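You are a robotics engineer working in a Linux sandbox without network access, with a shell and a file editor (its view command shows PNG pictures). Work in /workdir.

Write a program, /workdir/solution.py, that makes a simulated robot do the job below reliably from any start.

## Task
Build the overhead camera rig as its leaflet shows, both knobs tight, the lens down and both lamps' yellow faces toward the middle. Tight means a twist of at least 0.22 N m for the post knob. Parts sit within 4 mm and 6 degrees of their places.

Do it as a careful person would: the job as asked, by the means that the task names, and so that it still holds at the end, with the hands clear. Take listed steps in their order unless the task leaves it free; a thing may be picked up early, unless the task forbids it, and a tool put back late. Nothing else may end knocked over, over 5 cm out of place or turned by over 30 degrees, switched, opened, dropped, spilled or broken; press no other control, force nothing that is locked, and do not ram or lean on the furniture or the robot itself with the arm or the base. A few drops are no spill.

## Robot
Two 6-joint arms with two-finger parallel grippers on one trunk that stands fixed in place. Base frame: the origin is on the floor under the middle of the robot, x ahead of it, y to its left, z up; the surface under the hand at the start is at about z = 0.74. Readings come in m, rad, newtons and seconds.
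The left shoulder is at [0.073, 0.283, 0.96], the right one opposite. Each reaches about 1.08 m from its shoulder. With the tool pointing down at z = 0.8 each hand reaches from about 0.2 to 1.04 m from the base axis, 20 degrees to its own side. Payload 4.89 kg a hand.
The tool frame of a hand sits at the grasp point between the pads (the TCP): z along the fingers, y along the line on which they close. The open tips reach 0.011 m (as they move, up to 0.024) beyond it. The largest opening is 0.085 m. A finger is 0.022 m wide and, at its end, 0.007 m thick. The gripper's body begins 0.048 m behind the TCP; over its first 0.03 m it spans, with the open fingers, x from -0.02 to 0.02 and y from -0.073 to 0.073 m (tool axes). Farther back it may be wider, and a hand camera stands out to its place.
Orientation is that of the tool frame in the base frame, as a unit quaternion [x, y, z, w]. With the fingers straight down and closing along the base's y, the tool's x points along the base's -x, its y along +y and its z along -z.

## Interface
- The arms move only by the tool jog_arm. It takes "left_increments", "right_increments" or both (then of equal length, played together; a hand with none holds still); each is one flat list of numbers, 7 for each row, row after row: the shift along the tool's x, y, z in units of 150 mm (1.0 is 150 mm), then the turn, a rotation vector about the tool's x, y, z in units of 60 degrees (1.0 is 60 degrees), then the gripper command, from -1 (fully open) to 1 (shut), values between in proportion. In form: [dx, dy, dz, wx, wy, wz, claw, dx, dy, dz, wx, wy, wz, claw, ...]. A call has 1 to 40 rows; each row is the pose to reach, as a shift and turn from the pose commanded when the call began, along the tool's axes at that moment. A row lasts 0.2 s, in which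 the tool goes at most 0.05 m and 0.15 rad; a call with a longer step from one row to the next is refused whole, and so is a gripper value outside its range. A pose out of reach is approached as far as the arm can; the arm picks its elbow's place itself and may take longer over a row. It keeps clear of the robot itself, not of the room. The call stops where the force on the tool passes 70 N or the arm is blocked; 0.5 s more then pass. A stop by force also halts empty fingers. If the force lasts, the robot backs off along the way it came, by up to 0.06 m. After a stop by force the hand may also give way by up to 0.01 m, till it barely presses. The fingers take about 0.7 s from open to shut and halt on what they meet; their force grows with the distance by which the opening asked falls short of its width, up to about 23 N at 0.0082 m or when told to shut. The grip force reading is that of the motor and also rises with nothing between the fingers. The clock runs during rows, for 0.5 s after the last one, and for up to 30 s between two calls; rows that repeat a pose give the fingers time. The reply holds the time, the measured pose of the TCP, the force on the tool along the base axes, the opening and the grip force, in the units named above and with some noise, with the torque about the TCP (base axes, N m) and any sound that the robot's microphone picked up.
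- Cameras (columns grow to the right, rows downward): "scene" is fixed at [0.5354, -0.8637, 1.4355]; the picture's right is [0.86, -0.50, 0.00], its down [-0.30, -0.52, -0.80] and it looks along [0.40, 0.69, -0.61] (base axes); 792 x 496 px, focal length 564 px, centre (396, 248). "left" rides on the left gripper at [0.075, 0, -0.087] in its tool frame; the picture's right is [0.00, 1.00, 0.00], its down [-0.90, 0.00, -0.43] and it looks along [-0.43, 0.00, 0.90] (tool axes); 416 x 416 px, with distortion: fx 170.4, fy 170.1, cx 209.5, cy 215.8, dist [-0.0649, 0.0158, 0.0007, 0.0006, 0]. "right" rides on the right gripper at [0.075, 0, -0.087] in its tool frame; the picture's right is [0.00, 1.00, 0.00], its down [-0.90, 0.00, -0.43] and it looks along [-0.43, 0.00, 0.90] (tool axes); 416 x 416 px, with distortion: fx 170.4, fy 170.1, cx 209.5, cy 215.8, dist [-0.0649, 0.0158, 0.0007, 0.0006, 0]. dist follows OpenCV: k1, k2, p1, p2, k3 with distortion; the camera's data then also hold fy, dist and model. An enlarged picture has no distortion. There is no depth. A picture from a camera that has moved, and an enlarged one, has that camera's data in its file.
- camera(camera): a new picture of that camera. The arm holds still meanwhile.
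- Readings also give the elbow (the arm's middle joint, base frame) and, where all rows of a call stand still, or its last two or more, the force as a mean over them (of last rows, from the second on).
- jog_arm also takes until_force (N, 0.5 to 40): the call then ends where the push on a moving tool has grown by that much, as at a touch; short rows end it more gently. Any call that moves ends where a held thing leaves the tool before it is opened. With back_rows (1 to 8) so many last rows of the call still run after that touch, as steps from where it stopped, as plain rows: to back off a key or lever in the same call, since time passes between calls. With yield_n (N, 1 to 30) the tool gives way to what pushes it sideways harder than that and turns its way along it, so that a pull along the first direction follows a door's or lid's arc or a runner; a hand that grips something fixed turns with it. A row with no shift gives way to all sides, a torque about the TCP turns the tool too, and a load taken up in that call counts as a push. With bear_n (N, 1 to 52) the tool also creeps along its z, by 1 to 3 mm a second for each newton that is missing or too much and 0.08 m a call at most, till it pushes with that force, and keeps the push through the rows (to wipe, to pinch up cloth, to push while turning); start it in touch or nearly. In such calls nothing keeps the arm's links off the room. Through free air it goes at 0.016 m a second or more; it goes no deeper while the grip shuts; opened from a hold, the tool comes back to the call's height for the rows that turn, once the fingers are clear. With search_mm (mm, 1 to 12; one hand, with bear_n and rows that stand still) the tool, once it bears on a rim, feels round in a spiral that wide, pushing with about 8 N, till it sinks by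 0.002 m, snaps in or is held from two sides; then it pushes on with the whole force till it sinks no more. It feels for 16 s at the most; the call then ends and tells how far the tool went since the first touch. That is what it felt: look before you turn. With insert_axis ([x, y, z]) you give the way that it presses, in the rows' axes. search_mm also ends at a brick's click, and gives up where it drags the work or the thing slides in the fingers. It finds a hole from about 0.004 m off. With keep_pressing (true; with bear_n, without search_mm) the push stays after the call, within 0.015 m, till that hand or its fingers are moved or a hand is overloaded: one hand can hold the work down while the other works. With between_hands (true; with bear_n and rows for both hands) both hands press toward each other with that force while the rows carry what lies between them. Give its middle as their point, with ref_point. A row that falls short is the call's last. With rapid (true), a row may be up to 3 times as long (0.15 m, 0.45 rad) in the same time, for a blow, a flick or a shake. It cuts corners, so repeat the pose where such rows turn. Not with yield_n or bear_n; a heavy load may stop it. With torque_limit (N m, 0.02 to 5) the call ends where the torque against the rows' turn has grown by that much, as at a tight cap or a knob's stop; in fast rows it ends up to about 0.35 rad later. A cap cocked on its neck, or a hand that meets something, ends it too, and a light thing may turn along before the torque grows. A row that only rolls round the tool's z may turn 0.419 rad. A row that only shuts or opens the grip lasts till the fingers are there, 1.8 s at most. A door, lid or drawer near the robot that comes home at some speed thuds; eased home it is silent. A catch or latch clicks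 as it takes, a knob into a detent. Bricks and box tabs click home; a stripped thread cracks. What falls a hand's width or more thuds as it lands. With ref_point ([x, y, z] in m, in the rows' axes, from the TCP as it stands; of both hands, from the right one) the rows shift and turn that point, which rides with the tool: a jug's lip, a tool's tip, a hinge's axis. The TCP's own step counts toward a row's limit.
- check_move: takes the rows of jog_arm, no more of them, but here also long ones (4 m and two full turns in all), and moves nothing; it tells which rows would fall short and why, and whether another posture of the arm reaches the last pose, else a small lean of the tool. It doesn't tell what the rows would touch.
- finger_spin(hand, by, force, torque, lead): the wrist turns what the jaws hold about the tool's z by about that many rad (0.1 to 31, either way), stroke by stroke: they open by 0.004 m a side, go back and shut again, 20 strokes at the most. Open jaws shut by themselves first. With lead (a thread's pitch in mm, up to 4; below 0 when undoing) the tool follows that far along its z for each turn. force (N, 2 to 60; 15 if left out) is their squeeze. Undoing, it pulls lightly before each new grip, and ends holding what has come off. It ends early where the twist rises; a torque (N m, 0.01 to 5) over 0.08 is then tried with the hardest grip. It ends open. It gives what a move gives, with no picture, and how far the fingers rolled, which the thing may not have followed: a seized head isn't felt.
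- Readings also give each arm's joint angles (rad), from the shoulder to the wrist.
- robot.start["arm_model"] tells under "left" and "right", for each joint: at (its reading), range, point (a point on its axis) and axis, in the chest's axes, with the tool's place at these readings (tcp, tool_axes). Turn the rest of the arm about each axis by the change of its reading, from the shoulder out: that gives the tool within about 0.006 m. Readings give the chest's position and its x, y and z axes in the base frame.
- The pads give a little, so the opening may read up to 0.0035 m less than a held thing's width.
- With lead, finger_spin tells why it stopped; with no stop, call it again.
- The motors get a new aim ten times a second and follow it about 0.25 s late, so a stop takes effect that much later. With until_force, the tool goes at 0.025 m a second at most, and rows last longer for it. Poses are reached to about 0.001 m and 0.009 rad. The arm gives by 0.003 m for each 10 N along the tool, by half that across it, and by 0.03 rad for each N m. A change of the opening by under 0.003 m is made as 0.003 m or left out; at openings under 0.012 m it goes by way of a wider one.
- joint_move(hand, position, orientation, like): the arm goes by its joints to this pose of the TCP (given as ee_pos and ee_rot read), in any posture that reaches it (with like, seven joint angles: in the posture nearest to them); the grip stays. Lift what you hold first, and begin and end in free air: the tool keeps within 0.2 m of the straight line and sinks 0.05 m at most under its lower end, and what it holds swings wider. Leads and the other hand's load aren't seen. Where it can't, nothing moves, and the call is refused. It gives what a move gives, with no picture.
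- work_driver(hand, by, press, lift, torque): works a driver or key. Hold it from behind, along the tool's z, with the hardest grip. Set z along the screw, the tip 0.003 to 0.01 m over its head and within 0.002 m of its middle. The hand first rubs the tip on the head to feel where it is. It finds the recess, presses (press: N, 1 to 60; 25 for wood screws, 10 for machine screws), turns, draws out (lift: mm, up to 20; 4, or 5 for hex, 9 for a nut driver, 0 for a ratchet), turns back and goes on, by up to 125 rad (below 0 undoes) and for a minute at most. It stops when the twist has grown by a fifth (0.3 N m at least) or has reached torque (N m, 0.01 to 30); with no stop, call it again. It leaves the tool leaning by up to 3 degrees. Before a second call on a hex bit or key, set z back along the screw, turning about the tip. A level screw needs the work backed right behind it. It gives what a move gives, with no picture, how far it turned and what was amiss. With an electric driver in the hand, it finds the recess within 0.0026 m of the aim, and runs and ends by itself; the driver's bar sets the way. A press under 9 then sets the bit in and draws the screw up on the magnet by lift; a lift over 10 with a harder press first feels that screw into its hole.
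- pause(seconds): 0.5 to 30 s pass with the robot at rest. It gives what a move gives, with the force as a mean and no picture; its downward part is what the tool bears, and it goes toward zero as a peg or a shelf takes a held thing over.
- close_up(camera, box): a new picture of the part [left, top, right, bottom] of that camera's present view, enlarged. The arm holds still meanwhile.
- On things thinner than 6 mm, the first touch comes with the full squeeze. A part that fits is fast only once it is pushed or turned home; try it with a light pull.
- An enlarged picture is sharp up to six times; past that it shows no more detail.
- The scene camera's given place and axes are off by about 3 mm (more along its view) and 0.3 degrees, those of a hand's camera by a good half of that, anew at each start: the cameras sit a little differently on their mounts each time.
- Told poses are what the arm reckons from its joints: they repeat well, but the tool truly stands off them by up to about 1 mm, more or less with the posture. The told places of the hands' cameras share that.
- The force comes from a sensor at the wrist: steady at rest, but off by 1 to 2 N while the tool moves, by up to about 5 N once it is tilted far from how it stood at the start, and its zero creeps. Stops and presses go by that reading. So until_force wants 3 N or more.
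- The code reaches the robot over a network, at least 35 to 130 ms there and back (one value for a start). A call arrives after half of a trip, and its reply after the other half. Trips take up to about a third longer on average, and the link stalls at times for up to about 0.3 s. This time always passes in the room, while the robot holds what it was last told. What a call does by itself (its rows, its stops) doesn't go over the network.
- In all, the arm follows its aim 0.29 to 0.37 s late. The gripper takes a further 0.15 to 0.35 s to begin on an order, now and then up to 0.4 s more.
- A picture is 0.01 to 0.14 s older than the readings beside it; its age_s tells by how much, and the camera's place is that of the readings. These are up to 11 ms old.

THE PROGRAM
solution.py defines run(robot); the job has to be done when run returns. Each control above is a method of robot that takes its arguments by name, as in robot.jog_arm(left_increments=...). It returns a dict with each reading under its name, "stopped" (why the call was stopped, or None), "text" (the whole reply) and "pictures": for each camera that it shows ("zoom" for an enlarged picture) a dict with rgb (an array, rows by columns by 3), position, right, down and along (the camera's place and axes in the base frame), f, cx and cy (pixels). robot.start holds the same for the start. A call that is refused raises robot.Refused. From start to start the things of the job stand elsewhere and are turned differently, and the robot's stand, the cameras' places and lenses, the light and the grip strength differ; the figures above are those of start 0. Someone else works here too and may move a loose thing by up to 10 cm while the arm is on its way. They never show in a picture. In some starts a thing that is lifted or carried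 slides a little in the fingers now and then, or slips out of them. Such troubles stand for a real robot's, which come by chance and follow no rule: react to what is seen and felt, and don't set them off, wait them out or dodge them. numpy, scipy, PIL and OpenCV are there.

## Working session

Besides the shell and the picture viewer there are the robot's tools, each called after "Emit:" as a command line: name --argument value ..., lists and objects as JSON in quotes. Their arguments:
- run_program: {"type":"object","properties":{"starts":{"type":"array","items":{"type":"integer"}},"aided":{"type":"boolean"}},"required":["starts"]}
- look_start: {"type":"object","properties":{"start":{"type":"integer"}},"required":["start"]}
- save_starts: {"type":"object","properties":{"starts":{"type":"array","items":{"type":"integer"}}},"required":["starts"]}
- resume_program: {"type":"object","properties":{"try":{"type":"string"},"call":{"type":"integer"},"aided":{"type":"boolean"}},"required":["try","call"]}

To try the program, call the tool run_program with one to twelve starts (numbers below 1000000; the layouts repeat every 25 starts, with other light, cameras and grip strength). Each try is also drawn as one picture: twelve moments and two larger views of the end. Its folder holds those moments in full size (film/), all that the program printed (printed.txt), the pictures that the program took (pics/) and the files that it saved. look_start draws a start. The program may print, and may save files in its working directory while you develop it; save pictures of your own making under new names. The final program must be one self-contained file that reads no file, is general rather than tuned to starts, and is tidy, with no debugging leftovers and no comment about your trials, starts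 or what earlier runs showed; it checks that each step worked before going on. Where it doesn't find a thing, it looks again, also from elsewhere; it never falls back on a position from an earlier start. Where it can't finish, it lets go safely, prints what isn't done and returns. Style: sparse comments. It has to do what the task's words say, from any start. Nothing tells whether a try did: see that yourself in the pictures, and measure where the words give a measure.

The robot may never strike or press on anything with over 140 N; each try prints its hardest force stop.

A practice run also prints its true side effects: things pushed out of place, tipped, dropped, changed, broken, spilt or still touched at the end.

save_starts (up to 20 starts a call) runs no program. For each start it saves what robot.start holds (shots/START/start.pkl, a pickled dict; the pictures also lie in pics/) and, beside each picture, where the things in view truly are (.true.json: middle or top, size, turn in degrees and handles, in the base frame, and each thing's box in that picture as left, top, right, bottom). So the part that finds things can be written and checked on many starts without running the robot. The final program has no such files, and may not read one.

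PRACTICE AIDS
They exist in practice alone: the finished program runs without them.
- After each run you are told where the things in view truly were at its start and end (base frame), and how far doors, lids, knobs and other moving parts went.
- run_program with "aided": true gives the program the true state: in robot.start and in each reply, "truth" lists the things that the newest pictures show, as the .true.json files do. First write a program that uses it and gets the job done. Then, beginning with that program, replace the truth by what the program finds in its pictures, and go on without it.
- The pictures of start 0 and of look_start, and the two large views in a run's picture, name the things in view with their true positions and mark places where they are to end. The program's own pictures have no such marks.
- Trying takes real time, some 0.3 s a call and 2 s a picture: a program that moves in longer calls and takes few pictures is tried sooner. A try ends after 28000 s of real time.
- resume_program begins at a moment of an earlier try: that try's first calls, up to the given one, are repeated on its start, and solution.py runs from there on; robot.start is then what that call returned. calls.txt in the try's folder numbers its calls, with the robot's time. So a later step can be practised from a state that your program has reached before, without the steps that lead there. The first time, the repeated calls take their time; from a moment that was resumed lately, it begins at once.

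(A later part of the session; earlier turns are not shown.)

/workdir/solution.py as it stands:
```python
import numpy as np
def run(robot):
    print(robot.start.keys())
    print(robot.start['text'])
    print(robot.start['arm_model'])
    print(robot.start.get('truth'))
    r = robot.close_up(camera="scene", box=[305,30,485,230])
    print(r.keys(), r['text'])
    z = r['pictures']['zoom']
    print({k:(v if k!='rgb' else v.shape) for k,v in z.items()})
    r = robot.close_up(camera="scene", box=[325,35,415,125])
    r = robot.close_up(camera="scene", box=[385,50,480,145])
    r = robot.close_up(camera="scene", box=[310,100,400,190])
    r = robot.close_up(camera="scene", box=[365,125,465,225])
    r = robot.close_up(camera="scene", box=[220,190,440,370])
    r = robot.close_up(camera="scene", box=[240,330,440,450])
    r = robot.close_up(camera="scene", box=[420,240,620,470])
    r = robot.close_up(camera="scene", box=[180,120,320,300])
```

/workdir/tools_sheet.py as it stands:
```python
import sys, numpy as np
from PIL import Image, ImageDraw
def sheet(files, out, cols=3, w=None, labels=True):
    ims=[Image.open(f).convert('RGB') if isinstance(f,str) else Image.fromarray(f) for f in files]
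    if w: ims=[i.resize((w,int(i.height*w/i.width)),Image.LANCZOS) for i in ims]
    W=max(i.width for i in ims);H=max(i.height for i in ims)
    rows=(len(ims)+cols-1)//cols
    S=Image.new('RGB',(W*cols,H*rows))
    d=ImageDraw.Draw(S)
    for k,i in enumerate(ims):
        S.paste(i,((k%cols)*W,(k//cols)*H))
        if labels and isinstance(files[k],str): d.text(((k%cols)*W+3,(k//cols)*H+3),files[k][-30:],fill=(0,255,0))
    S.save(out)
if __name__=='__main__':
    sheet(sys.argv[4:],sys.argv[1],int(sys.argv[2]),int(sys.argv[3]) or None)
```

View /workdir/pics/s.png

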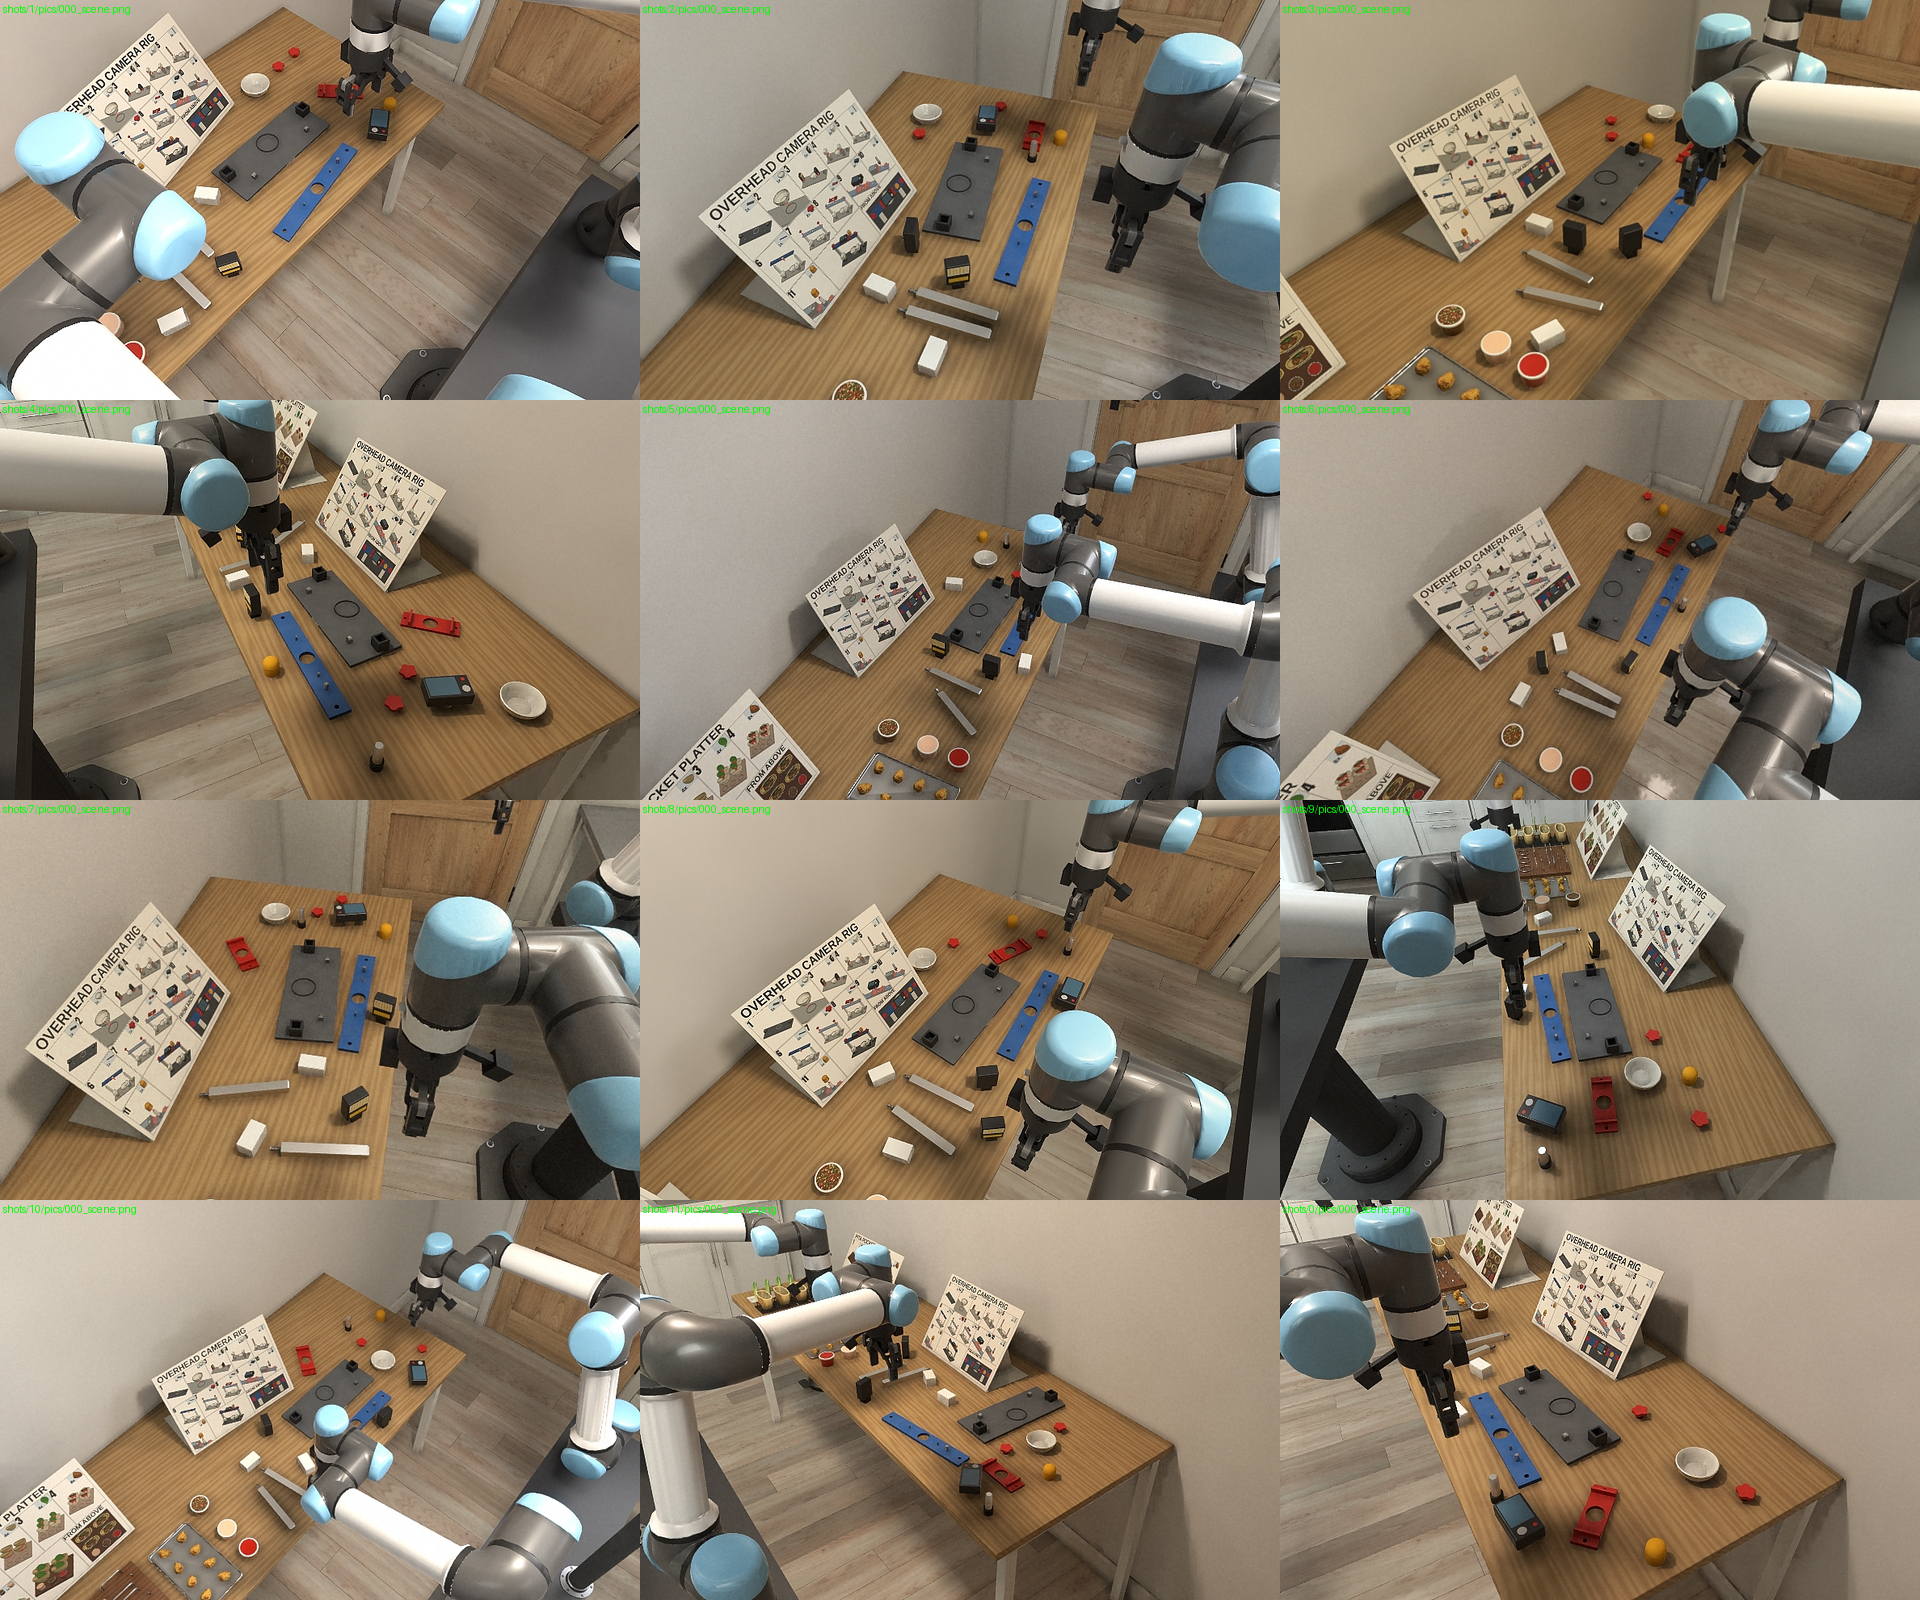

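```bash
cd /workdir; cat > tools_truth.py <<'EOF'
import pickle, json, os
def truth(s):
    T={}
    for c in ['scene','left','right']:
        for t in json.load(open(f'/workdir/shots/{s}/pics/000_{c}.true.json'))['things']:
            T[(t['name'],tuple(t['centre']))]=t
    return [T[k] for k in sorted(T)]
EOF
python3 - <<'EOF'
import pickle, json, numpy as np, cv2
from tools_truth import truth
from PIL import Image
ims=[]
S=0.5
for s in range(12):
    d=pickle.load(open(f'/workdir/shots/{s}/start.pkl','rb'))
    im=np.full((380,700,3),255,np.uint8)
    def px(p): return (int(350-p[1]*550), int(370-(p[0]-0.55)*550))
    for x in np.arange(0.6,1.21,0.1): cv2.line(im,px((x,-.7)),px((x,.7)),(220,220,220))
    for y in np.arange(-.6,.61,0.1): cv2.line(im,px((.55,y)),px((1.25,y)),(220,220,220) if abs(y)>.01 else (150,150,150))
    for t in truth(s):
        c=np.array(t['centre'][:2]);a=np.radians(t['yaw']);sx,sy,sz=t['size']
        if t['tilt']==90: sy=sz
        u=np.array([np.cos(a),np.sin(a)]);v=np.array([-u[1],u[0]])
        P=[px(c+i*u*sx/2+j*v*sy/2) for i,j in [(1,1),(1,-1),(-1,-1),(-1,1)]]
        cv2.polylines(im,[np.array(P)],True,(0,0,0))
        cv2.line(im,px(c),px(c+u*sx/2),(255,0,0))
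        cv2.putText(im,t['name'].split()[-1][:5],px(c),0,0.35,(0,0,255))
    cv2.putText(im,str(s),(5,20),0,0.7,(0,0,0))
    ims.append(im)
    print(s,d['chest position'],d['chest axes'][0],np.round(d['pictures']['scene']['position'],2),d['pictures']['scene']['f'],d['pictures']['left']['f'],d['pictures']['left']['dist'],d['pictures']['left']['rgb'].shape, [ (t['centre'],t['yaw']) for t in truth(s) if t['name'] in('rig base','cross bar')], len(truth(s)))
from tools_sheet import sheet
sheet(ims,'pics/s.png',3)
EOF
```

```text
0 [0.0002, -0.0002, 0.9599] [1.0, 0.0, 0.0] [ 0.54 -0.86  1.44] 563.5 170.4 [-0.0649  0.0158  0.0007  0.0006  0.    ] (416, 416, 3) [([0.734, -0.086, 0.754], -91.0), ([0.876, -0.072, 0.76], -85.0)] 16
1 [-0.0002, 0.0001, 0.9599] [1.0, 0.0, 0.0] [0.28 0.35 1.69] 513.1 170.4 [-0.0649  0.0158  0.0007  0.0006  0.    ] (416, 416, 3) [([0.677, -0.067, 0.754], -81.0), ([0.862, -0.082, 0.76], -88.0)] 16
2 [0.0002, 0.0001, 0.9599] [1.0, 0.0, 0.0] [0.63 0.58 1.51] 517.9 170.4 [-0.0649  0.0158  0.0007  0.0006  0.    ] (416, 416, 3) [([0.703, -0.081, 0.754], -91.0), ([0.879, -0.161, 0.76], -83.0)] 16
3 [-0.0, 0.0001, 0.9601] [1.0, 0.0, 0.0] [0.24 0.96 1.62] 681.4 170.4 [-0.0649  0.0158  0.0007  0.0006  0.    ] (416, 416, 3) [([0.69, -0.113, 0.754], -87.0), ([0.888, -0.088, 0.76], -88.0)] 15
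4 [0.0001, 0.0001, 0.9602] [1.0, 0.0, 0.0] [ 0.44 -0.91  1.49] 558.9 170.4 [-0.0649  0.0158  0.0007  0.0006  0.    ] (416, 416, 3) [([0.723, -0.25, 0.754], -90.0), ([0.861, -0.143, 0.76], -88.0)] 16
5 [-0.0, 0.0001, 0.96] [1.0, 0.0, 0.0] [0.35 1.22 2.03] 681.4 170.4 [-0.0649  0.0158  0.0007  0.0006  0.    ] (416, 416, 3) [([0.707, -0.075, 0.754], -90.0), ([0.845, -0.041, 0.76], -94.0)] 16
6 [0.0, -0.0, 0.96] [1.0, 0.0, 0.0] [0.61 0.44 1.72] 421.4 170.4 [-0.0649  0.0158  0.0007  0.0006  0.    ] (416, 416, 3) [([0.707, -0.175, 0.754], -90.0), ([0.859, -0.135, 0.76], -85.0)] 16
7 [0.0001, 0.0001, 0.9601] [1.0, 0.0, 0.0] [0.65 0.72 1.59] 551.8 170.4 [-0.0649  0.0158  0.0007  0.0006  0.    ] (416, 416, 3) [([0.707, -0.075, 0.754], -90.0), ([0.834, -0.083, 0.76], -84.0)] 16
8 [0.0001, -0.0001, 0.9598] [1.0, 0.0, 0.0] [0.56 0.54 1.61] 466.0 170.4 [-0.0649  0.0158  0.0007  0.0006  0.    ] (416, 416, 3) [([0.707, -0.109, 0.754], -89.0), ([0.861, -0.026, 0.76], -95.0)] 16
9 [0.0001, 0.0001, 0.96] [1.0, 0.0, 0.0] [ 0.73 -0.79  1.53] 457.9 170.4 [-0.0649  0.0158  0.0007  0.0006  0.    ] (416, 416, 3) [([0.733, -0.066, 0.754], -86.0), ([0.857, -0.075, 0.76], -90.0)] 16
10 [0.0, -0.0001, 0.9601] [1.0, 0.0, 0.0] [0.15 0.81 2.32] 681.4 170.4 [-0.0649  0.0158  0.0007  0.0006  0.    ] (416, 416, 3) [([0.715, -0.043, 0.754], -90.0), ([0.858, -0.068, 0.76], -91.0)] 16
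11 [0.0001, -0.0001, 0.96] [1.0, 0.0, 0.0] [-0.   -1.16  1.77] 681.4 170.4 [-0.0649  0.0158  0.0007  0.0006  0.    ] (416, 416, 3) [([0.708, -0.035, 0.754], -80.0), ([1.008, -0.102, 0.76], 179.0)] 15
```

View /workdir/pics/s.png

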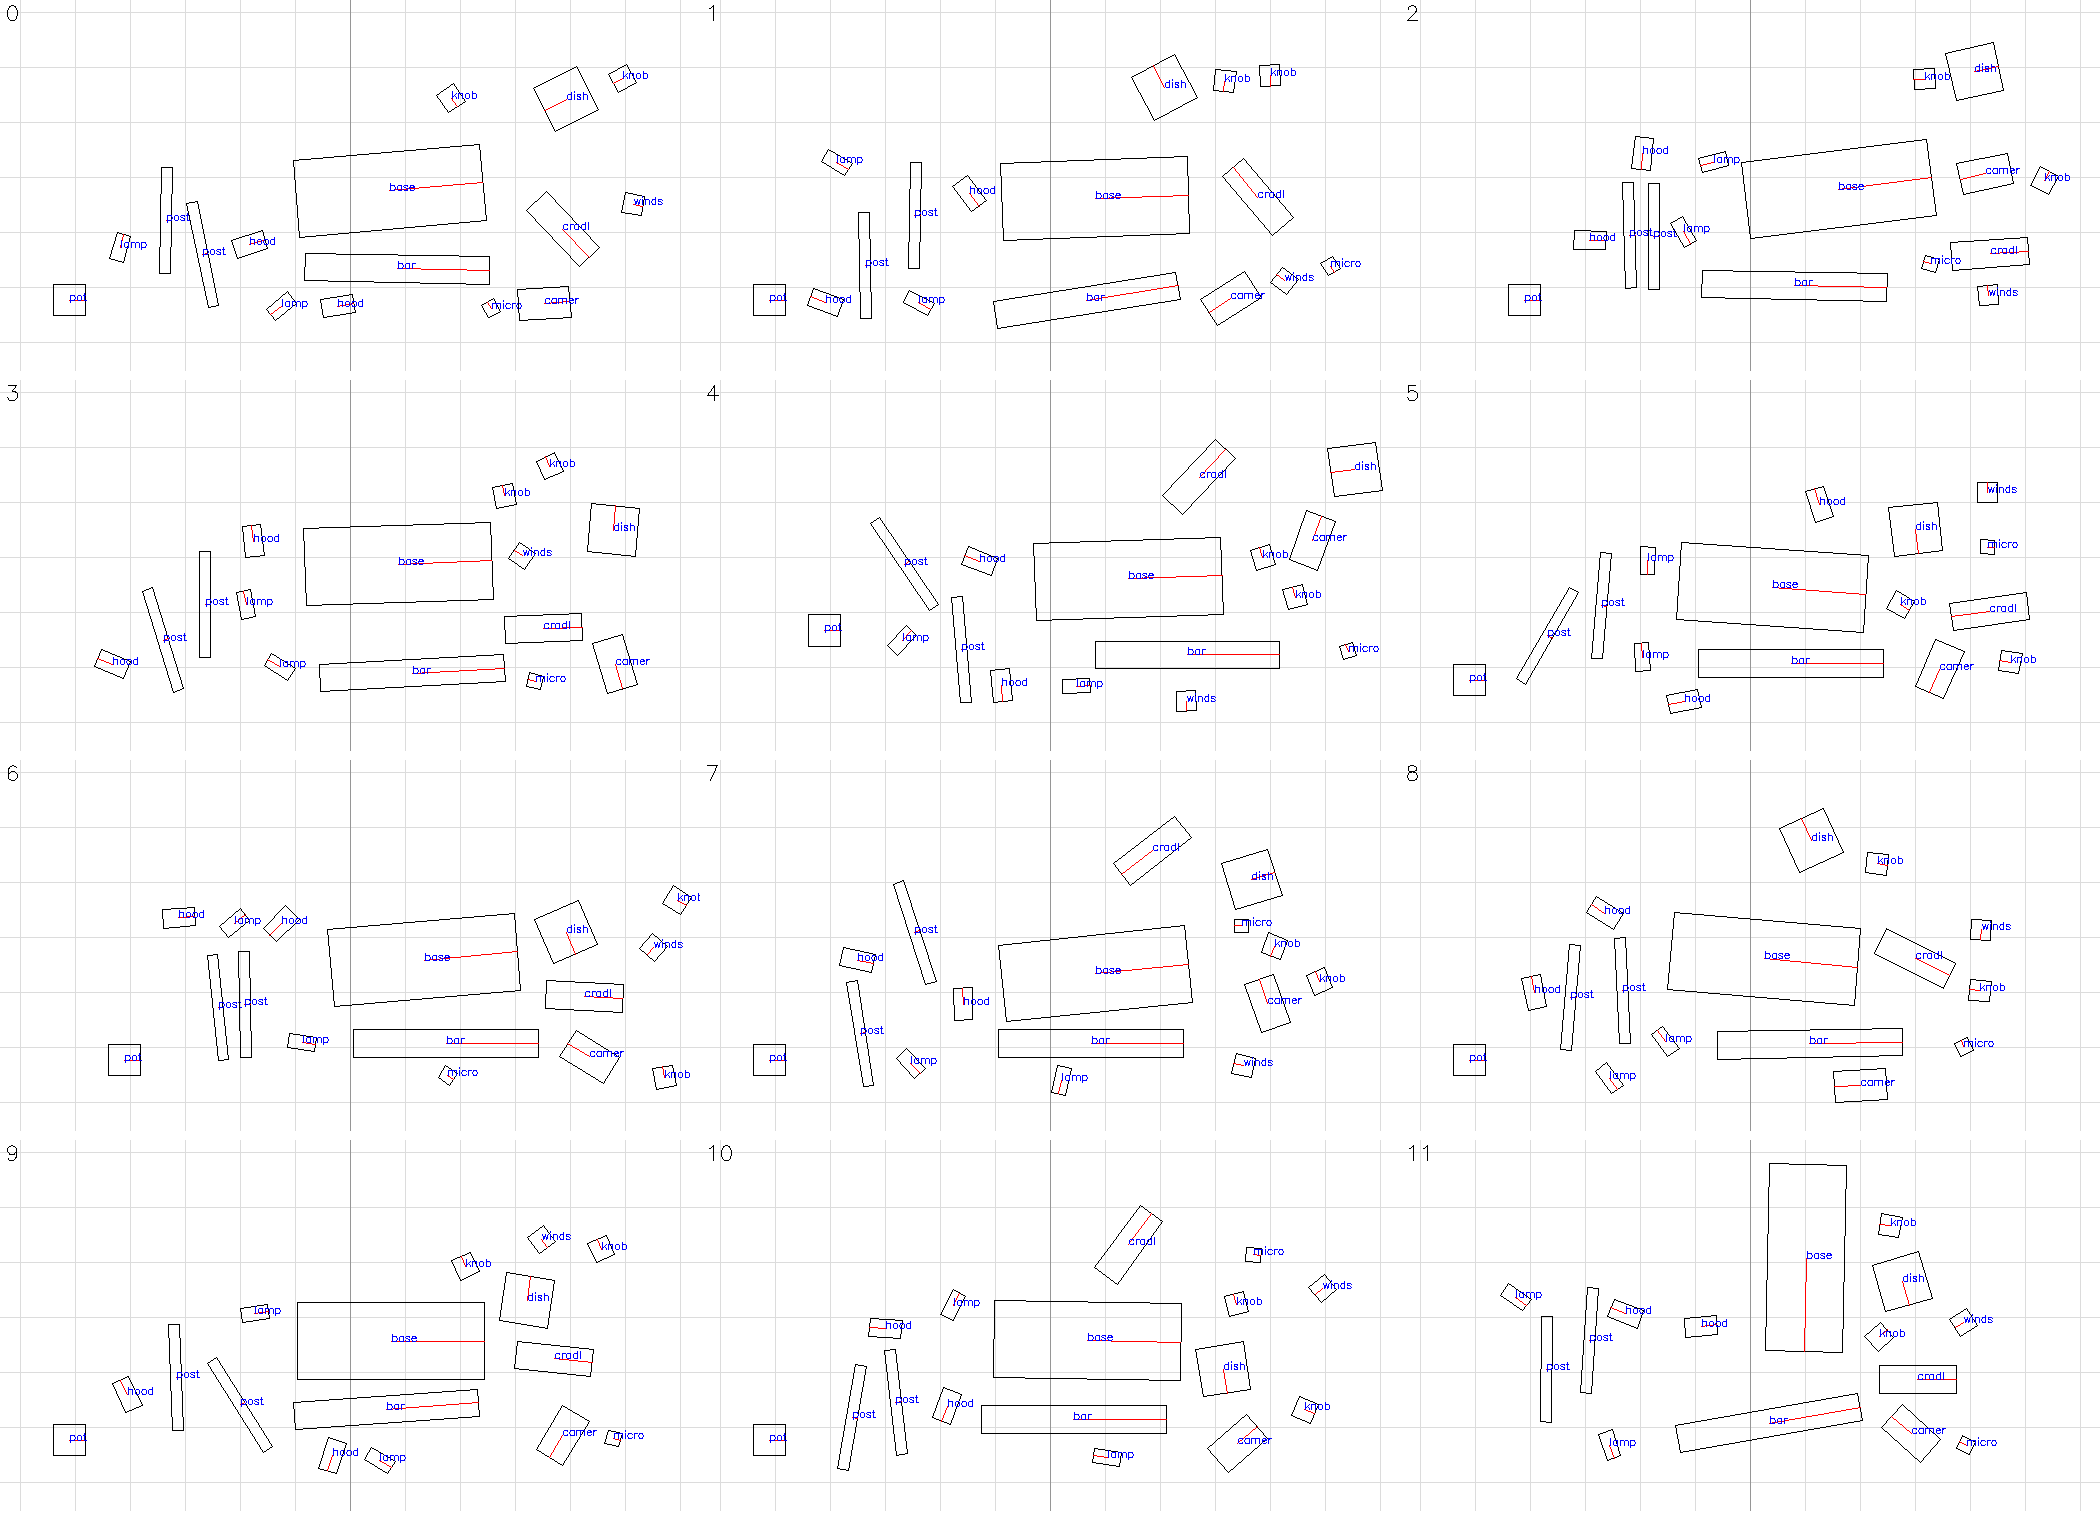

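```bash
mkdir -p /workdir/src /workdir/exp; cd /workdir; cat > exp/core0.py <<'EOF'
import numpy as np, pickle, time
from scipy.spatial.transform import Rotation as Rot

def rz(a): return Rot.from_rotvec([0,0,a]).as_matrix()
def rv(v): return Rot.from_rotvec(v).as_matrix()
DOWN=np.diag([-1.,1.,-1.])
def pose(R,p):
    T=np.eye(4);T[:3,:3]=R;T[:3,3]=p;return T
def inv(T): return pose(T[:3,:3].T,-T[:3,:3].T@T[:3,3])
def down(yaw=0,tilt=0):
    return rz(yaw)@rv([0,-tilt,0])@DOWN
CAM=np.array([0.075,0,-0.087]); ALONG=np.array([-0.4316,0,0.902])
class Bot:
    def __init__(s,robot):
        s.r=robot; s.last=robot.start; s.grip={'left':-1,'right':-1}; s.log=[]
    def T(s,h): return pose(Rot.from_quat(s.last[h+'_ee_rot']).as_matrix(),s.last[h+'_ee_pos'])
    def take(s,r,show=False):
        if 't' in r: s.last=r
        if show or r['stopped']: print('>>',r['text'])
        return r
    def rows(s,h,Ts,grip,step=0.045,turn=0.14):
        A=s.T(h);out=[]
        for B in Ts:
            w=Rot.from_matrix(A[:3,:3].T@B[:3,:3]).as_rotvec()
            n=max(1,int(np.ceil(max(np.linalg.norm(B[:3,3]-A[:3,3])/step,np.linalg.norm(w)/turn))))
            for k in range(1,n+1): out.append(pose(A[:3,:3]@rv(w*k/n),A[:3,3]+(B[:3,3]-A[:3,3])*k/n))
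            A=B
        return out
    def move(s,h,Ts,grip=None,step=0.045,turn=0.14,hold=0,show=False,**kw):
        if isinstance(Ts,np.ndarray): Ts=[Ts]
        if grip is not None: s.grip[h]=grip
        rows=s.rows(h,Ts,grip,step,turn); rows+=rows[-1:]*hold
        ref=s.T(h)
        while rows:
            flat=[]
            for T in rows[:40]:
                D=inv(ref)@T
                flat+=list(D[:3,3]/0.15)+list(Rot.from_matrix(D[:3,:3]).as_rotvec()/(np.pi/3))+[s.grip[h]]
            ref=rows[:40][-1];rows=rows[40:]
            r=s.take(s.r.jog_arm(**{h+'_increments':[float(x) for x in flat]},**kw),show)
            if r['stopped']: break
        return r
    def shift(s,h,d,**kw):
        T=s.T(h);T[:3,3]+=d;return s.move(h,T,**kw)
    def jaws(s,h,w,**kw):
        return s.move(h,s.T(h),grip=float(np.clip(1-2*w/0.085,-1,1)),**kw)
    def shot(s,cam,box=None,tag=''):
        r=s.r.close_up(camera=cam,box=[int(b) for b in box]) if box is not None else s.r.camera(camera=cam)
        p=dict(r['pictures']['zoom' if box is not None else cam]); p['cam']=cam;p['tag']=tag;p['box']=box
        p['T']={h:s.T(h) for h in('left','right')};p['truth']=r.get('truth');p['w']={h:s.last[h+'_grip_width'] for h in('left','right')}
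        s.log.append(p);return p
    def save(s):
        pickle.dump(s.log,open('log.pkl','wb'))
def view_pose(target,dist,yaw,tilt,off=0.0):
    """tool pose so that the camera's ray (off: angle above the optical axis, away from the fingers) hits target at dist"""
    R=down(yaw,tilt)
    d=R@rv([0,off,0])@ALONG
    return pose(R,np.array(target)-d*dist-R@CAM)
def things(robot,name): return [t for t in robot.start['truth'] if t['name']==name]
EOF
cat > exp/e1.py <<'EOF'
def run(robot):
    b=Bot(robot)
    t0=time.time()
    r=b.shift('left',[0,0,0.01],show=True)
    print(r.keys(), r['pictures'].keys() if 'pictures' in r else None, time.time()-t0)
    # leaflet
    T=view_pose([1.08,0.19,0.86],0.33,0,np.radians(25),0.2)
    b.move('left',T,show=True)
    p=b.shot('left',tag='leaf'); print(time.time()-t0)
    for box in ([90,90,330,270],[100,100,220,200],[200,100,320,200],[100,160,220,260],[200,160,320,260]):
        p=b.shot('left',box,tag='leaf')
        print(p['rgb'].shape,p['f'],p['cx'],p['cy'],p['along'],time.time()-t0)
    def orbit(h,c,tag,half,views):
        for (d,yaw,tilt) in views:
            T=view_pose(c,d,np.radians(yaw),np.radians(tilt),0.22)
            if T[2,3]<0.85: print('low',tag,T[2,3])
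            b.move(h,T,hold=2)
            print(tag,np.round((b.T(h)[:3,3]-T[:3,3])*1000,1),np.round(Rot.from_matrix((inv(T)@b.T(h))[:3,:3]).as_rotvec(),4))
            w=max(35,half/d*170); cy=215.8-170*0.22
            b.shot(h,[209-w,cy-w,209+w,cy+w],tag=tag)
    V=[(0.26,0,-13),(0.30,0,25),(0.30,-60,20)]
    lamp=things(robot,'video lamp');hood=things(robot,'diffuser hood');post=things(robot,'square post')
    b.move('left',pose(down(),[0.7,0.3,1.0]))
    orbit('left',[0.773,0.418,0.781],'lamp',0.055,[(0.24,0,-13),(0.28,0,25),(0.28,60,25),(0.26,-70,20)])
    orbit('left',[0.778,0.182,0.756],'hood',0.045,V)
    orbit('left',[0.822,0.334,0.75],'post',0.11,V[:2])
    orbit('left',[0.90,0.334,0.75],'stud',0.03,[(0.26,0,0),(0.26,-60,10)])
    orbit('left',[0.74,0.334,0.75],'foot',0.03,[(0.26,0,-13),(0.28,0,25)])
    b.move('left',pose(down(),[0.55,0.45,1.05]))
    V=[(0.26,0,-13),(0.28,0,25),(0.28,60,20)]
    orbit('right',[0.806,-0.387,0.75],'cradle',0.08,V)
    orbit('right',[0.671,-0.353,0.766],'camera',0.065,V+[(0.33,20,45)])
    orbit('right',[0.662,-0.257,0.773],'mic',0.04,V)
    orbit('right',[0.851,-0.515,0.761],'wind',0.035,V)
    orbit('right',[1.042,-0.393,0.756],'dish',0.055,[(0.28,0,10),(0.32,0,40)])
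    orbit('right',[1.044,-0.184,0.75],'knob',0.03,[(0.28,10,15),(0.32,20,40)])
    for y in (-0.2,-0.086,0.03):
        orbit('right',[0.734,y,0.75],'bar',0.07,[(0.26,0,-13),(0.28,0,25)])
    for y in (-0.19,-0.072,0.05):
        orbit('right',[0.876,y,0.755],'base',0.09,[(0.26,20,-5),(0.28,20,25)])
    b.save()
    print(time.time()-t0)
EOF
cat exp/core0.py exp/e1.py > solution.py
```

```text
(no output)
```

Emit:
run_program --starts '[0]' --aided true

```text
start 0: the program ran to its end; ended at 120 s after 94 calls; force stops 0; side effects: none; picture: runs/003_start0/film.png
truly, at the start (base frame, m): rig base middle [0.876, -0.072, 0.76], turned -85.0 degrees; prop dish middle [1.042, -0.393, 0.756], turned 117.0 degrees; cross bar middle [0.734, -0.086, 0.754], turned -91.0 degrees; square post middle [0.822, 0.334, 0.75], turned -91.0 degrees; camera cradle middle [0.806, -0.387, 0.75], turned -137.0 degrees; pocket camera middle [0.671, -0.353, 0.766], turned -86.0 degrees; diffuser hood middle [0.778, 0.182, 0.756], turned -72.0 degrees; microphone middle [0.662, -0.257, 0.773], turned 29.0 degrees; video lamp middle [0.666, 0.125, 0.781], turned 129.0 degrees; microphone windscreen middle [0.851, -0.515, 0.761], turned -100.0 degrees; diffuser hood middle [0.666, 0.022, 0.756], turned -81.0 degrees; square post middle [0.76, 0.268, 0.75], turned -78.0 degrees; video lamp middle [0.773, 0.418, 0.781], turned -16.0 degrees; post knob middle [1.044, -0.184, 0.75], turned -145.0 degrees; post knob middle [1.08, -0.495, 0.75], turned 119.0 degrees; chili relish pot middle [0.677, 0.51, 0.758], turned -90.0 degrees
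truly, at the end (base frame, m): rig base middle [0.876, -0.072, 0.76], turned -85.0 degrees; prop dish middle [1.042, -0.393, 0.756], turned 117.0 degrees; cross bar middle [0.734, -0.086, 0.754], turned -91.0 degrees; square post middle [0.822, 0.334, 0.75], turned -91.0 degrees; camera cradle middle [0.806, -0.387, 0.75], turned -137.0 degrees; pocket camera middle [0.671, -0.353, 0.766], turned -86.0 degrees; diffuser hood middle [0.778, 0.182, 0.756], turned -72.0 degrees; microphone middle [0.662, -0.257, 0.773], turned 29.0 degrees; video lamp middle [0.666, 0.125, 0.781], turned 129.0 degrees; microphone windscreen middle [0.851, -0.515, 0.761], turned -100.0 degrees; diffuser hood middle [0.666, 0.022, 0.756], turned -81.0 degrees; square post middle [0.76, 0.268, 0.75], turned -78.0 degrees; video lamp middle [0.773, 0.418, 0.781], turned -16.0 degrees; post knob middle [1.044, -0.184, 0.75], turned -145.0 degrees; post knob middle [1.08, -0.495, 0.75], turned 119.0 degrees; chili relish pot middle [0.677, 0.51, 0.758], turned -90.0 degrees
0.9599]
chest axes: [[1.0, -0.0001, 0.0001], [0.0001, 1.0, 0.0001], [-0.0001, -0.0001, 1.0]]
1.3414154052734375
(416, 416, 3) 279.0 207.5 271.3 [ 0.7701 -0.0016 -0.6379] 1.6187036037445068
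(416, 416, 3) 562.4 380.5 435.7 [ 0.7709 -0.0022 -0.637 ] 1.9023611545562744
(416, 416, 3) 563.2 32.4 435.7 [ 0.7709 -0.0023 -0.637 ] 2.1947314739227295
(416, 416, 3) 572.6 380.5 228.5 [ 0.7711 -0.0024 -0.6367] 2.4636876583099365
(416, 416, 3) 573.8 32.1 228.5 [ 0.7711 -0.0023 -0.6367] 2.722625494003296
lamp [0.5 0.5 0.2] [-0.0015  0.0017 -0.0042]
lamp [-0.3  0.3  0.1] [-0.003  -0.0012  0.0048]
lamp [0.7 0.3 0.5] [ 0.0022  0.0002 -0.0025]
lamp [ 0.  -0.1 -0.4] [ 0.0029 -0.007  -0.004 ]
hood [-1.4 -0.9 -2. ] [-0.0079 -0.0005 -0.0009]
hood [-0.1  1.5  0.6] [0.     0.0031 0.    ]
hood [ 0.6 -0.3 -0.9] [ 0.0007 -0.0041  0.0018]
post [-0.6 -0.3  0.7] [-0.0037 -0.0005 -0.0024]
post [0.4 0.3 0.4] [ 0.002  -0.0012 -0.0004]
stud [ 0.4 -0.4 -1.2] [-0.002  0.004  0.   ]
stud [0.1 0.5 0.6] [-0.0006  0.0014 -0.0004]
foot [ 0.   0.  -0.3] [-0.0009 -0.0025  0.0079]
foot [-0.5 -0.2 -0.4] [-0.0022  0.0007 -0.0098]
cradle [-0.2  0.4 -0.2] [ 0.0022 -0.0005 -0.0018]
cradle [0.6 0.4 0.4] [-0.0043 -0.0012 -0.0011]
cradle [-0.3 -1.1 -0.5] [-0.0027  0.0013  0.0041]
camera [0.3 0.4 0.2] [ 0.0015 -0.0025  0.0042]
camera [-0.1  0.  -0.1] [ 0.0015 -0.0012 -0.0024]
camera [-0.2  0.2  0.4] [-0.0013 -0.0022  0.0011]
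camera [ 0.5 -0.6 -0.6] [-0.0011  0.004   0.0018]
mic [-0.4  1.   0.5] [ 0.004  -0.0025  0.0005]
mic [-0.5 -0.2 -0.5] [-0.0043 -0.0032 -0.0011]
mic [-0.  -1.1  0.3] [-0.0018 -0.0004  0.0039]
wind [-5.2  4.6  1.6] [ 0.0001 -0.0144 -0.0181]
wind [-0.6 -0.3 -0.8] [ 0.0035  0.0007 -0.0028]
wind [0.6 0.1 0.5] [-0.0074 -0.0035  0.0021]
dish [-15.6 -12.7  -0.9] [-0.0144 -0.0158 -0.073 ]
dish [-0.2 -0.4  0.2] [-0.0044 -0.0042 -0.0005]
knob [-4.  -7.4 -1.5] [ 0.0091 -0.0174  0.0055]
knob [-0.  -0.8  0.5] [-0.0039  0.0027  0.0062]
bar [ 0.1  0.2 -0.6] [ 0.0005 -0.0045 -0.004 ]
bar [0.5 0.6 0.3] [0.0004 0.0051 0.002 ]
bar [-0.5  0.8  0.3] [-0.0002 -0.0045  0.002 ]
bar [ 0.4 -1.   0.1] [-0.0009  0.0007 -0.0039]
bar [-1.7 -1.1 -0.7] [-0.0064 -0.0045  0.0033]
bar [1.9 1.  1. ] [ 0.0011  0.007  -0.0043]
base [-0.6 -0.3  1.1] [ 0.0015 -0.0037  0.0011]
base [0.6 0.2 0. ] [0.0052 0.0014 0.0001]
base [-14.3 -22.2   1.3] [-0.0002 -0.0751  0.0013]
base [ 0.2 -0.4  0.4] [-0.0016 -0.0062  0.0013]
base [-30.3 -49.6   2.4] [-0.0025 -0.1649 -0.0011]
base [-0.6 -0.  -0.4] [ 0.0028  0.0011 -0.0014]
47.72830080986023
```

```bash
cd /workdir; ls runs/*/ | tail -12; cat runs/003*/printed.txt | cut -c1-260 | head -120
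```

```text
pics
printed.txt
solution.py

runs/003_start0/:
calls.txt
film
film.png
log.pkl
pics
printed.txt
solution.py
>> t: 1.6
left_ee_pos: [0.6287, 0.3385, 1.0852]
left_ee_rot: [-0.001, 1.0, 0.0, 0.0]
left_ft_force: [0.3, 0.0, 0.1]
left_ft_torque: [-0.01, 0.04, -0.01]
left_grip_width: 0.0853
left_gripper_force: 0.1
left_joint angles: [-0.093, 0.166, 0.0, 1.538, 1.703, 1.571, -0.091]
left_elbow: [0.131, 0.4199, 1.379]
right_ee_pos: [0.6037, -0.2663, 0.9885]
right_ee_rot: [0.0, 1.0, 0.0, 0.0]
right_ft_force: [-0.1, -0.1, -0.1]
right_ft_torque: [0.02, -0.02, 0.0]
right_grip_width: 0.0853
right_gripper_force: 0.1
right_joint angles: [0.037, 0.202, 0.0, 1.751, 1.951, 1.571, 0.037]
right_elbow: [0.145, -0.4098, 1.3759]
left joints allow a turn about the tool's z of: [2.967, -3.142]
chest position: [0.0002, -0.0002, 0.9599]
chest axes: [[1.0, 0.0, 0.0], [0.0, 1.0, 0.0], [0.0, 0.0, 1.0]]
dict_keys(['stopped', 'text', 't', 'left_ee_pos', 'left_ee_rot', 'left_ft_force', 'left_ft_torque', 'left_grip_width', 'left_gripper_force', 'left_joint angles', 'left_elbow', 'right_ee_pos', 'right_ee_rot', 'right_ft_force', 'right_ft_torque', 'right_grip_wid
>> t: 4.1
left_ee_pos: [0.9756, 0.1905, 1.0691]
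left_ee_rot: [0.0, 0.977, -0.002, 0.214]
left_ft_force: [-1.2, -1.2, -1.0]
left_ft_torque: [0.1, -0.22, 0.06]
left_grip_width: 0.0853
left_gripper_force: 0.0
left_joint angles: [0.115, 0.997, 0.0, 0.431, 1.855, 1.616, 0.105]
left_elbow: [0.414, 0.372, 1.1912]
right_ee_pos: [0.6035, -0.2664, 0.9887]
right_ee_rot: [0.0, 1.0, 0.0, 0.0]
right_ft_force: [-0.2, -0.9, 0.1]
right_ft_torque: [0.12, -0.03, -0.01]
right_grip_width: 0.0853
right_gripper_force: 0.1
right_joint angles: [0.037, 0.201, 0.0, 1.751, 1.953, 1.571, 0.037]
right_elbow: [0.145, -0.4098, 1.3759]
left joints allow a turn about the tool's z of: [3.142, -2.967]
chest position: [0.0001, -0.0004, 0.9599]
chest axes: [[1.0, -0.0001, 0.0001], [0.0001, 1.0, 0.0001], [-0.0001, -0.0001, 1.0]]
1.3414154052734375
(416, 416, 3) 279.0 207.5 271.3 [ 0.7701 -0.0016 -0.6379] 1.6187036037445068
(416, 416, 3) 562.4 380.5 435.7 [ 0.7709 -0.0022 -0.637 ] 1.9023611545562744
(416, 416, 3) 563.2 32.4 435.7 [ 0.7709 -0.0023 -0.637 ] 2.1947314739227295
(416, 416, 3) 572.6 380.5 228.5 [ 0.7711 -0.0024 -0.6367] 2.4636876583099365
(416, 416, 3) 573.8 32.1 228.5 [ 0.7711 -0.0023 -0.6367] 2.722625494003296
lamp [0.5 0.5 0.2] [-0.0015  0.0017 -0.0042]
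lamp [-0.3  0.3  0.1] [-0.003  -0.0012  0.0048]
lamp [0.7 0.3 0.5] [ 0.0022  0.0002 -0.0025]
lamp [ 0.  -0.1 -0.4] [ 0.0029 -0.007  -0.004 ]
hood [-1.4 -0.9 -2. ] [-0.0079 -0.0005 -0.0009]
hood [-0.1  1.5  0.6] [0.     0.0031 0.    ]
hood [ 0.6 -0.3 -0.9] [ 0.0007 -0.0041  0.0018]
post [-0.6 -0.3  0.7] [-0.0037 -0.0005 -0.0024]
post [0.4 0.3 0.4] [ 0.002  -0.0012 -0.0004]
stud [ 0.4 -0.4 -1.2] [-0.002  0.004  0.   ]
stud [0.1 0.5 0.6] [-0.0006  0.0014 -0.0004]
foot [ 0.   0.  -0.3] [-0.0009 -0.0025  0.0079]
foot [-0.5 -0.2 -0.4] [-0.0022  0.0007 -0.0098]
cradle [-0.2  0.4 -0.2] [ 0.0022 -0.0005 -0.0018]
cradle [0.6 0.4 0.4] [-0.0043 -0.0012 -0.0011]
cradle [-0.3 -1.1 -0.5] [-0.0027  0.0013  0.0041]
camera [0.3 0.4 0.2] [ 0.0015 -0.0025  0.0042]
camera [-0.1  0.  -0.1] [ 0.0015 -0.0012 -0.0024]
camera [-0.2  0.2  0.4] [-0.0013 -0.0022  0.0011]
camera [ 0.5 -0.6 -0.6] [-0.0011  0.004   0.0018]
mic [-0.4  1.   0.5] [ 0.004  -0.0025  0.0005]
mic [-0.5 -0.2 -0.5] [-0.0043 -0.0032 -0.0011]
mic [-0.  -1.1  0.3] [-0.0018 -0.0004  0.0039]
wind [-5.2  4.6  1.6] [ 0.0001 -0.0144 -0.0181]
wind [-0.6 -0.3 -0.8] [ 0.0035  0.0007 -0.0028]
wind [0.6 0.1 0.5] [-0.0074 -0.0035  0.0021]
dish [-15.6 -12.7  -0.9] [-0.0144 -0.0158 -0.073 ]
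dish [-0.2 -0.4  0.2] [-0.0044 -0.0042 -0.0005]
knob [-4.  -7.4 -1.5] [ 0.0091 -0.0174  0.0055]
knob [-0.  -0.8  0.5] [-0.0039  0.0027  0.0062]
bar [ 0.1  0.2 -0.6] [ 0.0005 -0.0045 -0.004 ]
bar [0.5 0.6 0.3] [0.0004 0.0051 0.002 ]
bar [-0.5  0.8  0.3] [-0.0002 -0.0045  0.002 ]
bar [ 0.4 -1.   0.1] [-0.0009  0.0007 -0.0039]
bar [-1.7 -1.1 -0.7] [-0.0064 -0.0045  0.0033]
bar [1.9 1.  1. ] [ 0.0011  0.007  -0.0043]
base [-0.6 -0.3  1.1] [ 0.0015 -0.0037  0.0011]
base [0.6 0.2 0. ] [0.0052 0.0014 0.0001]
base [-14.3 -22.2   1.3] [-0.0002 -0.0751  0.0013]
base [ 0.2 -0.4  0.4] [-0.0016 -0.0062  0.0013]
base [-30.3 -49.6   2.4] [-0.0025 -0.1649 -0.0011]
base [-0.6 -0.  -0.4] [ 0.0028  0.0011 -0.0014]
47.72830080986023
```

```bash
cd /workdir; python3 - <<'EOF'
import pickle
from tools_sheet import sheet
L=pickle.load(open('runs/003_start0/log.pkl','rb'))
sheet([p['rgb'] for p in L if p['tag']=='leaf'],'pics/a.png',3,600)
R=[p for p in L if p['tag']!='leaf']
print([(i,p['tag']) for i,p in enumerate(L)])
sheet([p['rgb'] for p in R[:13]],'pics/b.png',5)
sheet([p['rgb'] for p in R[13:30]],'pics/c.png',5,400)
sheet([p['rgb'] for p in R[30:]],'pics/d.png',4)
EOF
```

```text
[(0, 'leaf'), (1, 'leaf'), (2, 'leaf'), (3, 'leaf'), (4, 'leaf'), (5, 'leaf'), (6, 'lamp'), (7, 'lamp'), (8, 'lamp'), (9, 'lamp'), (10, 'hood'), (11, 'hood'), (12, 'hood'), (13, 'post'), (14, 'post'), (15, 'stud'), (16, 'stud'), (17, 'foot'), (18, 'foot'), (19, 'cradle'), (20, 'cradle'), (21, 'cradle'), (22, 'camera'), (23, 'camera'), (24, 'camera'), (25, 'camera'), (26, 'mic'), (27, 'mic'), (28, 'mic'), (29, 'wind'), (30, 'wind'), (31, 'wind'), (32, 'dish'), (33, 'dish'), (34, 'knob'), (35, 'knob'), (36, 'bar'), (37, 'bar'), (38, 'bar'), (39, 'bar'), (40, 'bar'), (41, 'bar'), (42, 'base'), (43, 'base'), (44,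 'base'), (45, 'base'), (46, 'base'), (47, 'base')]
```

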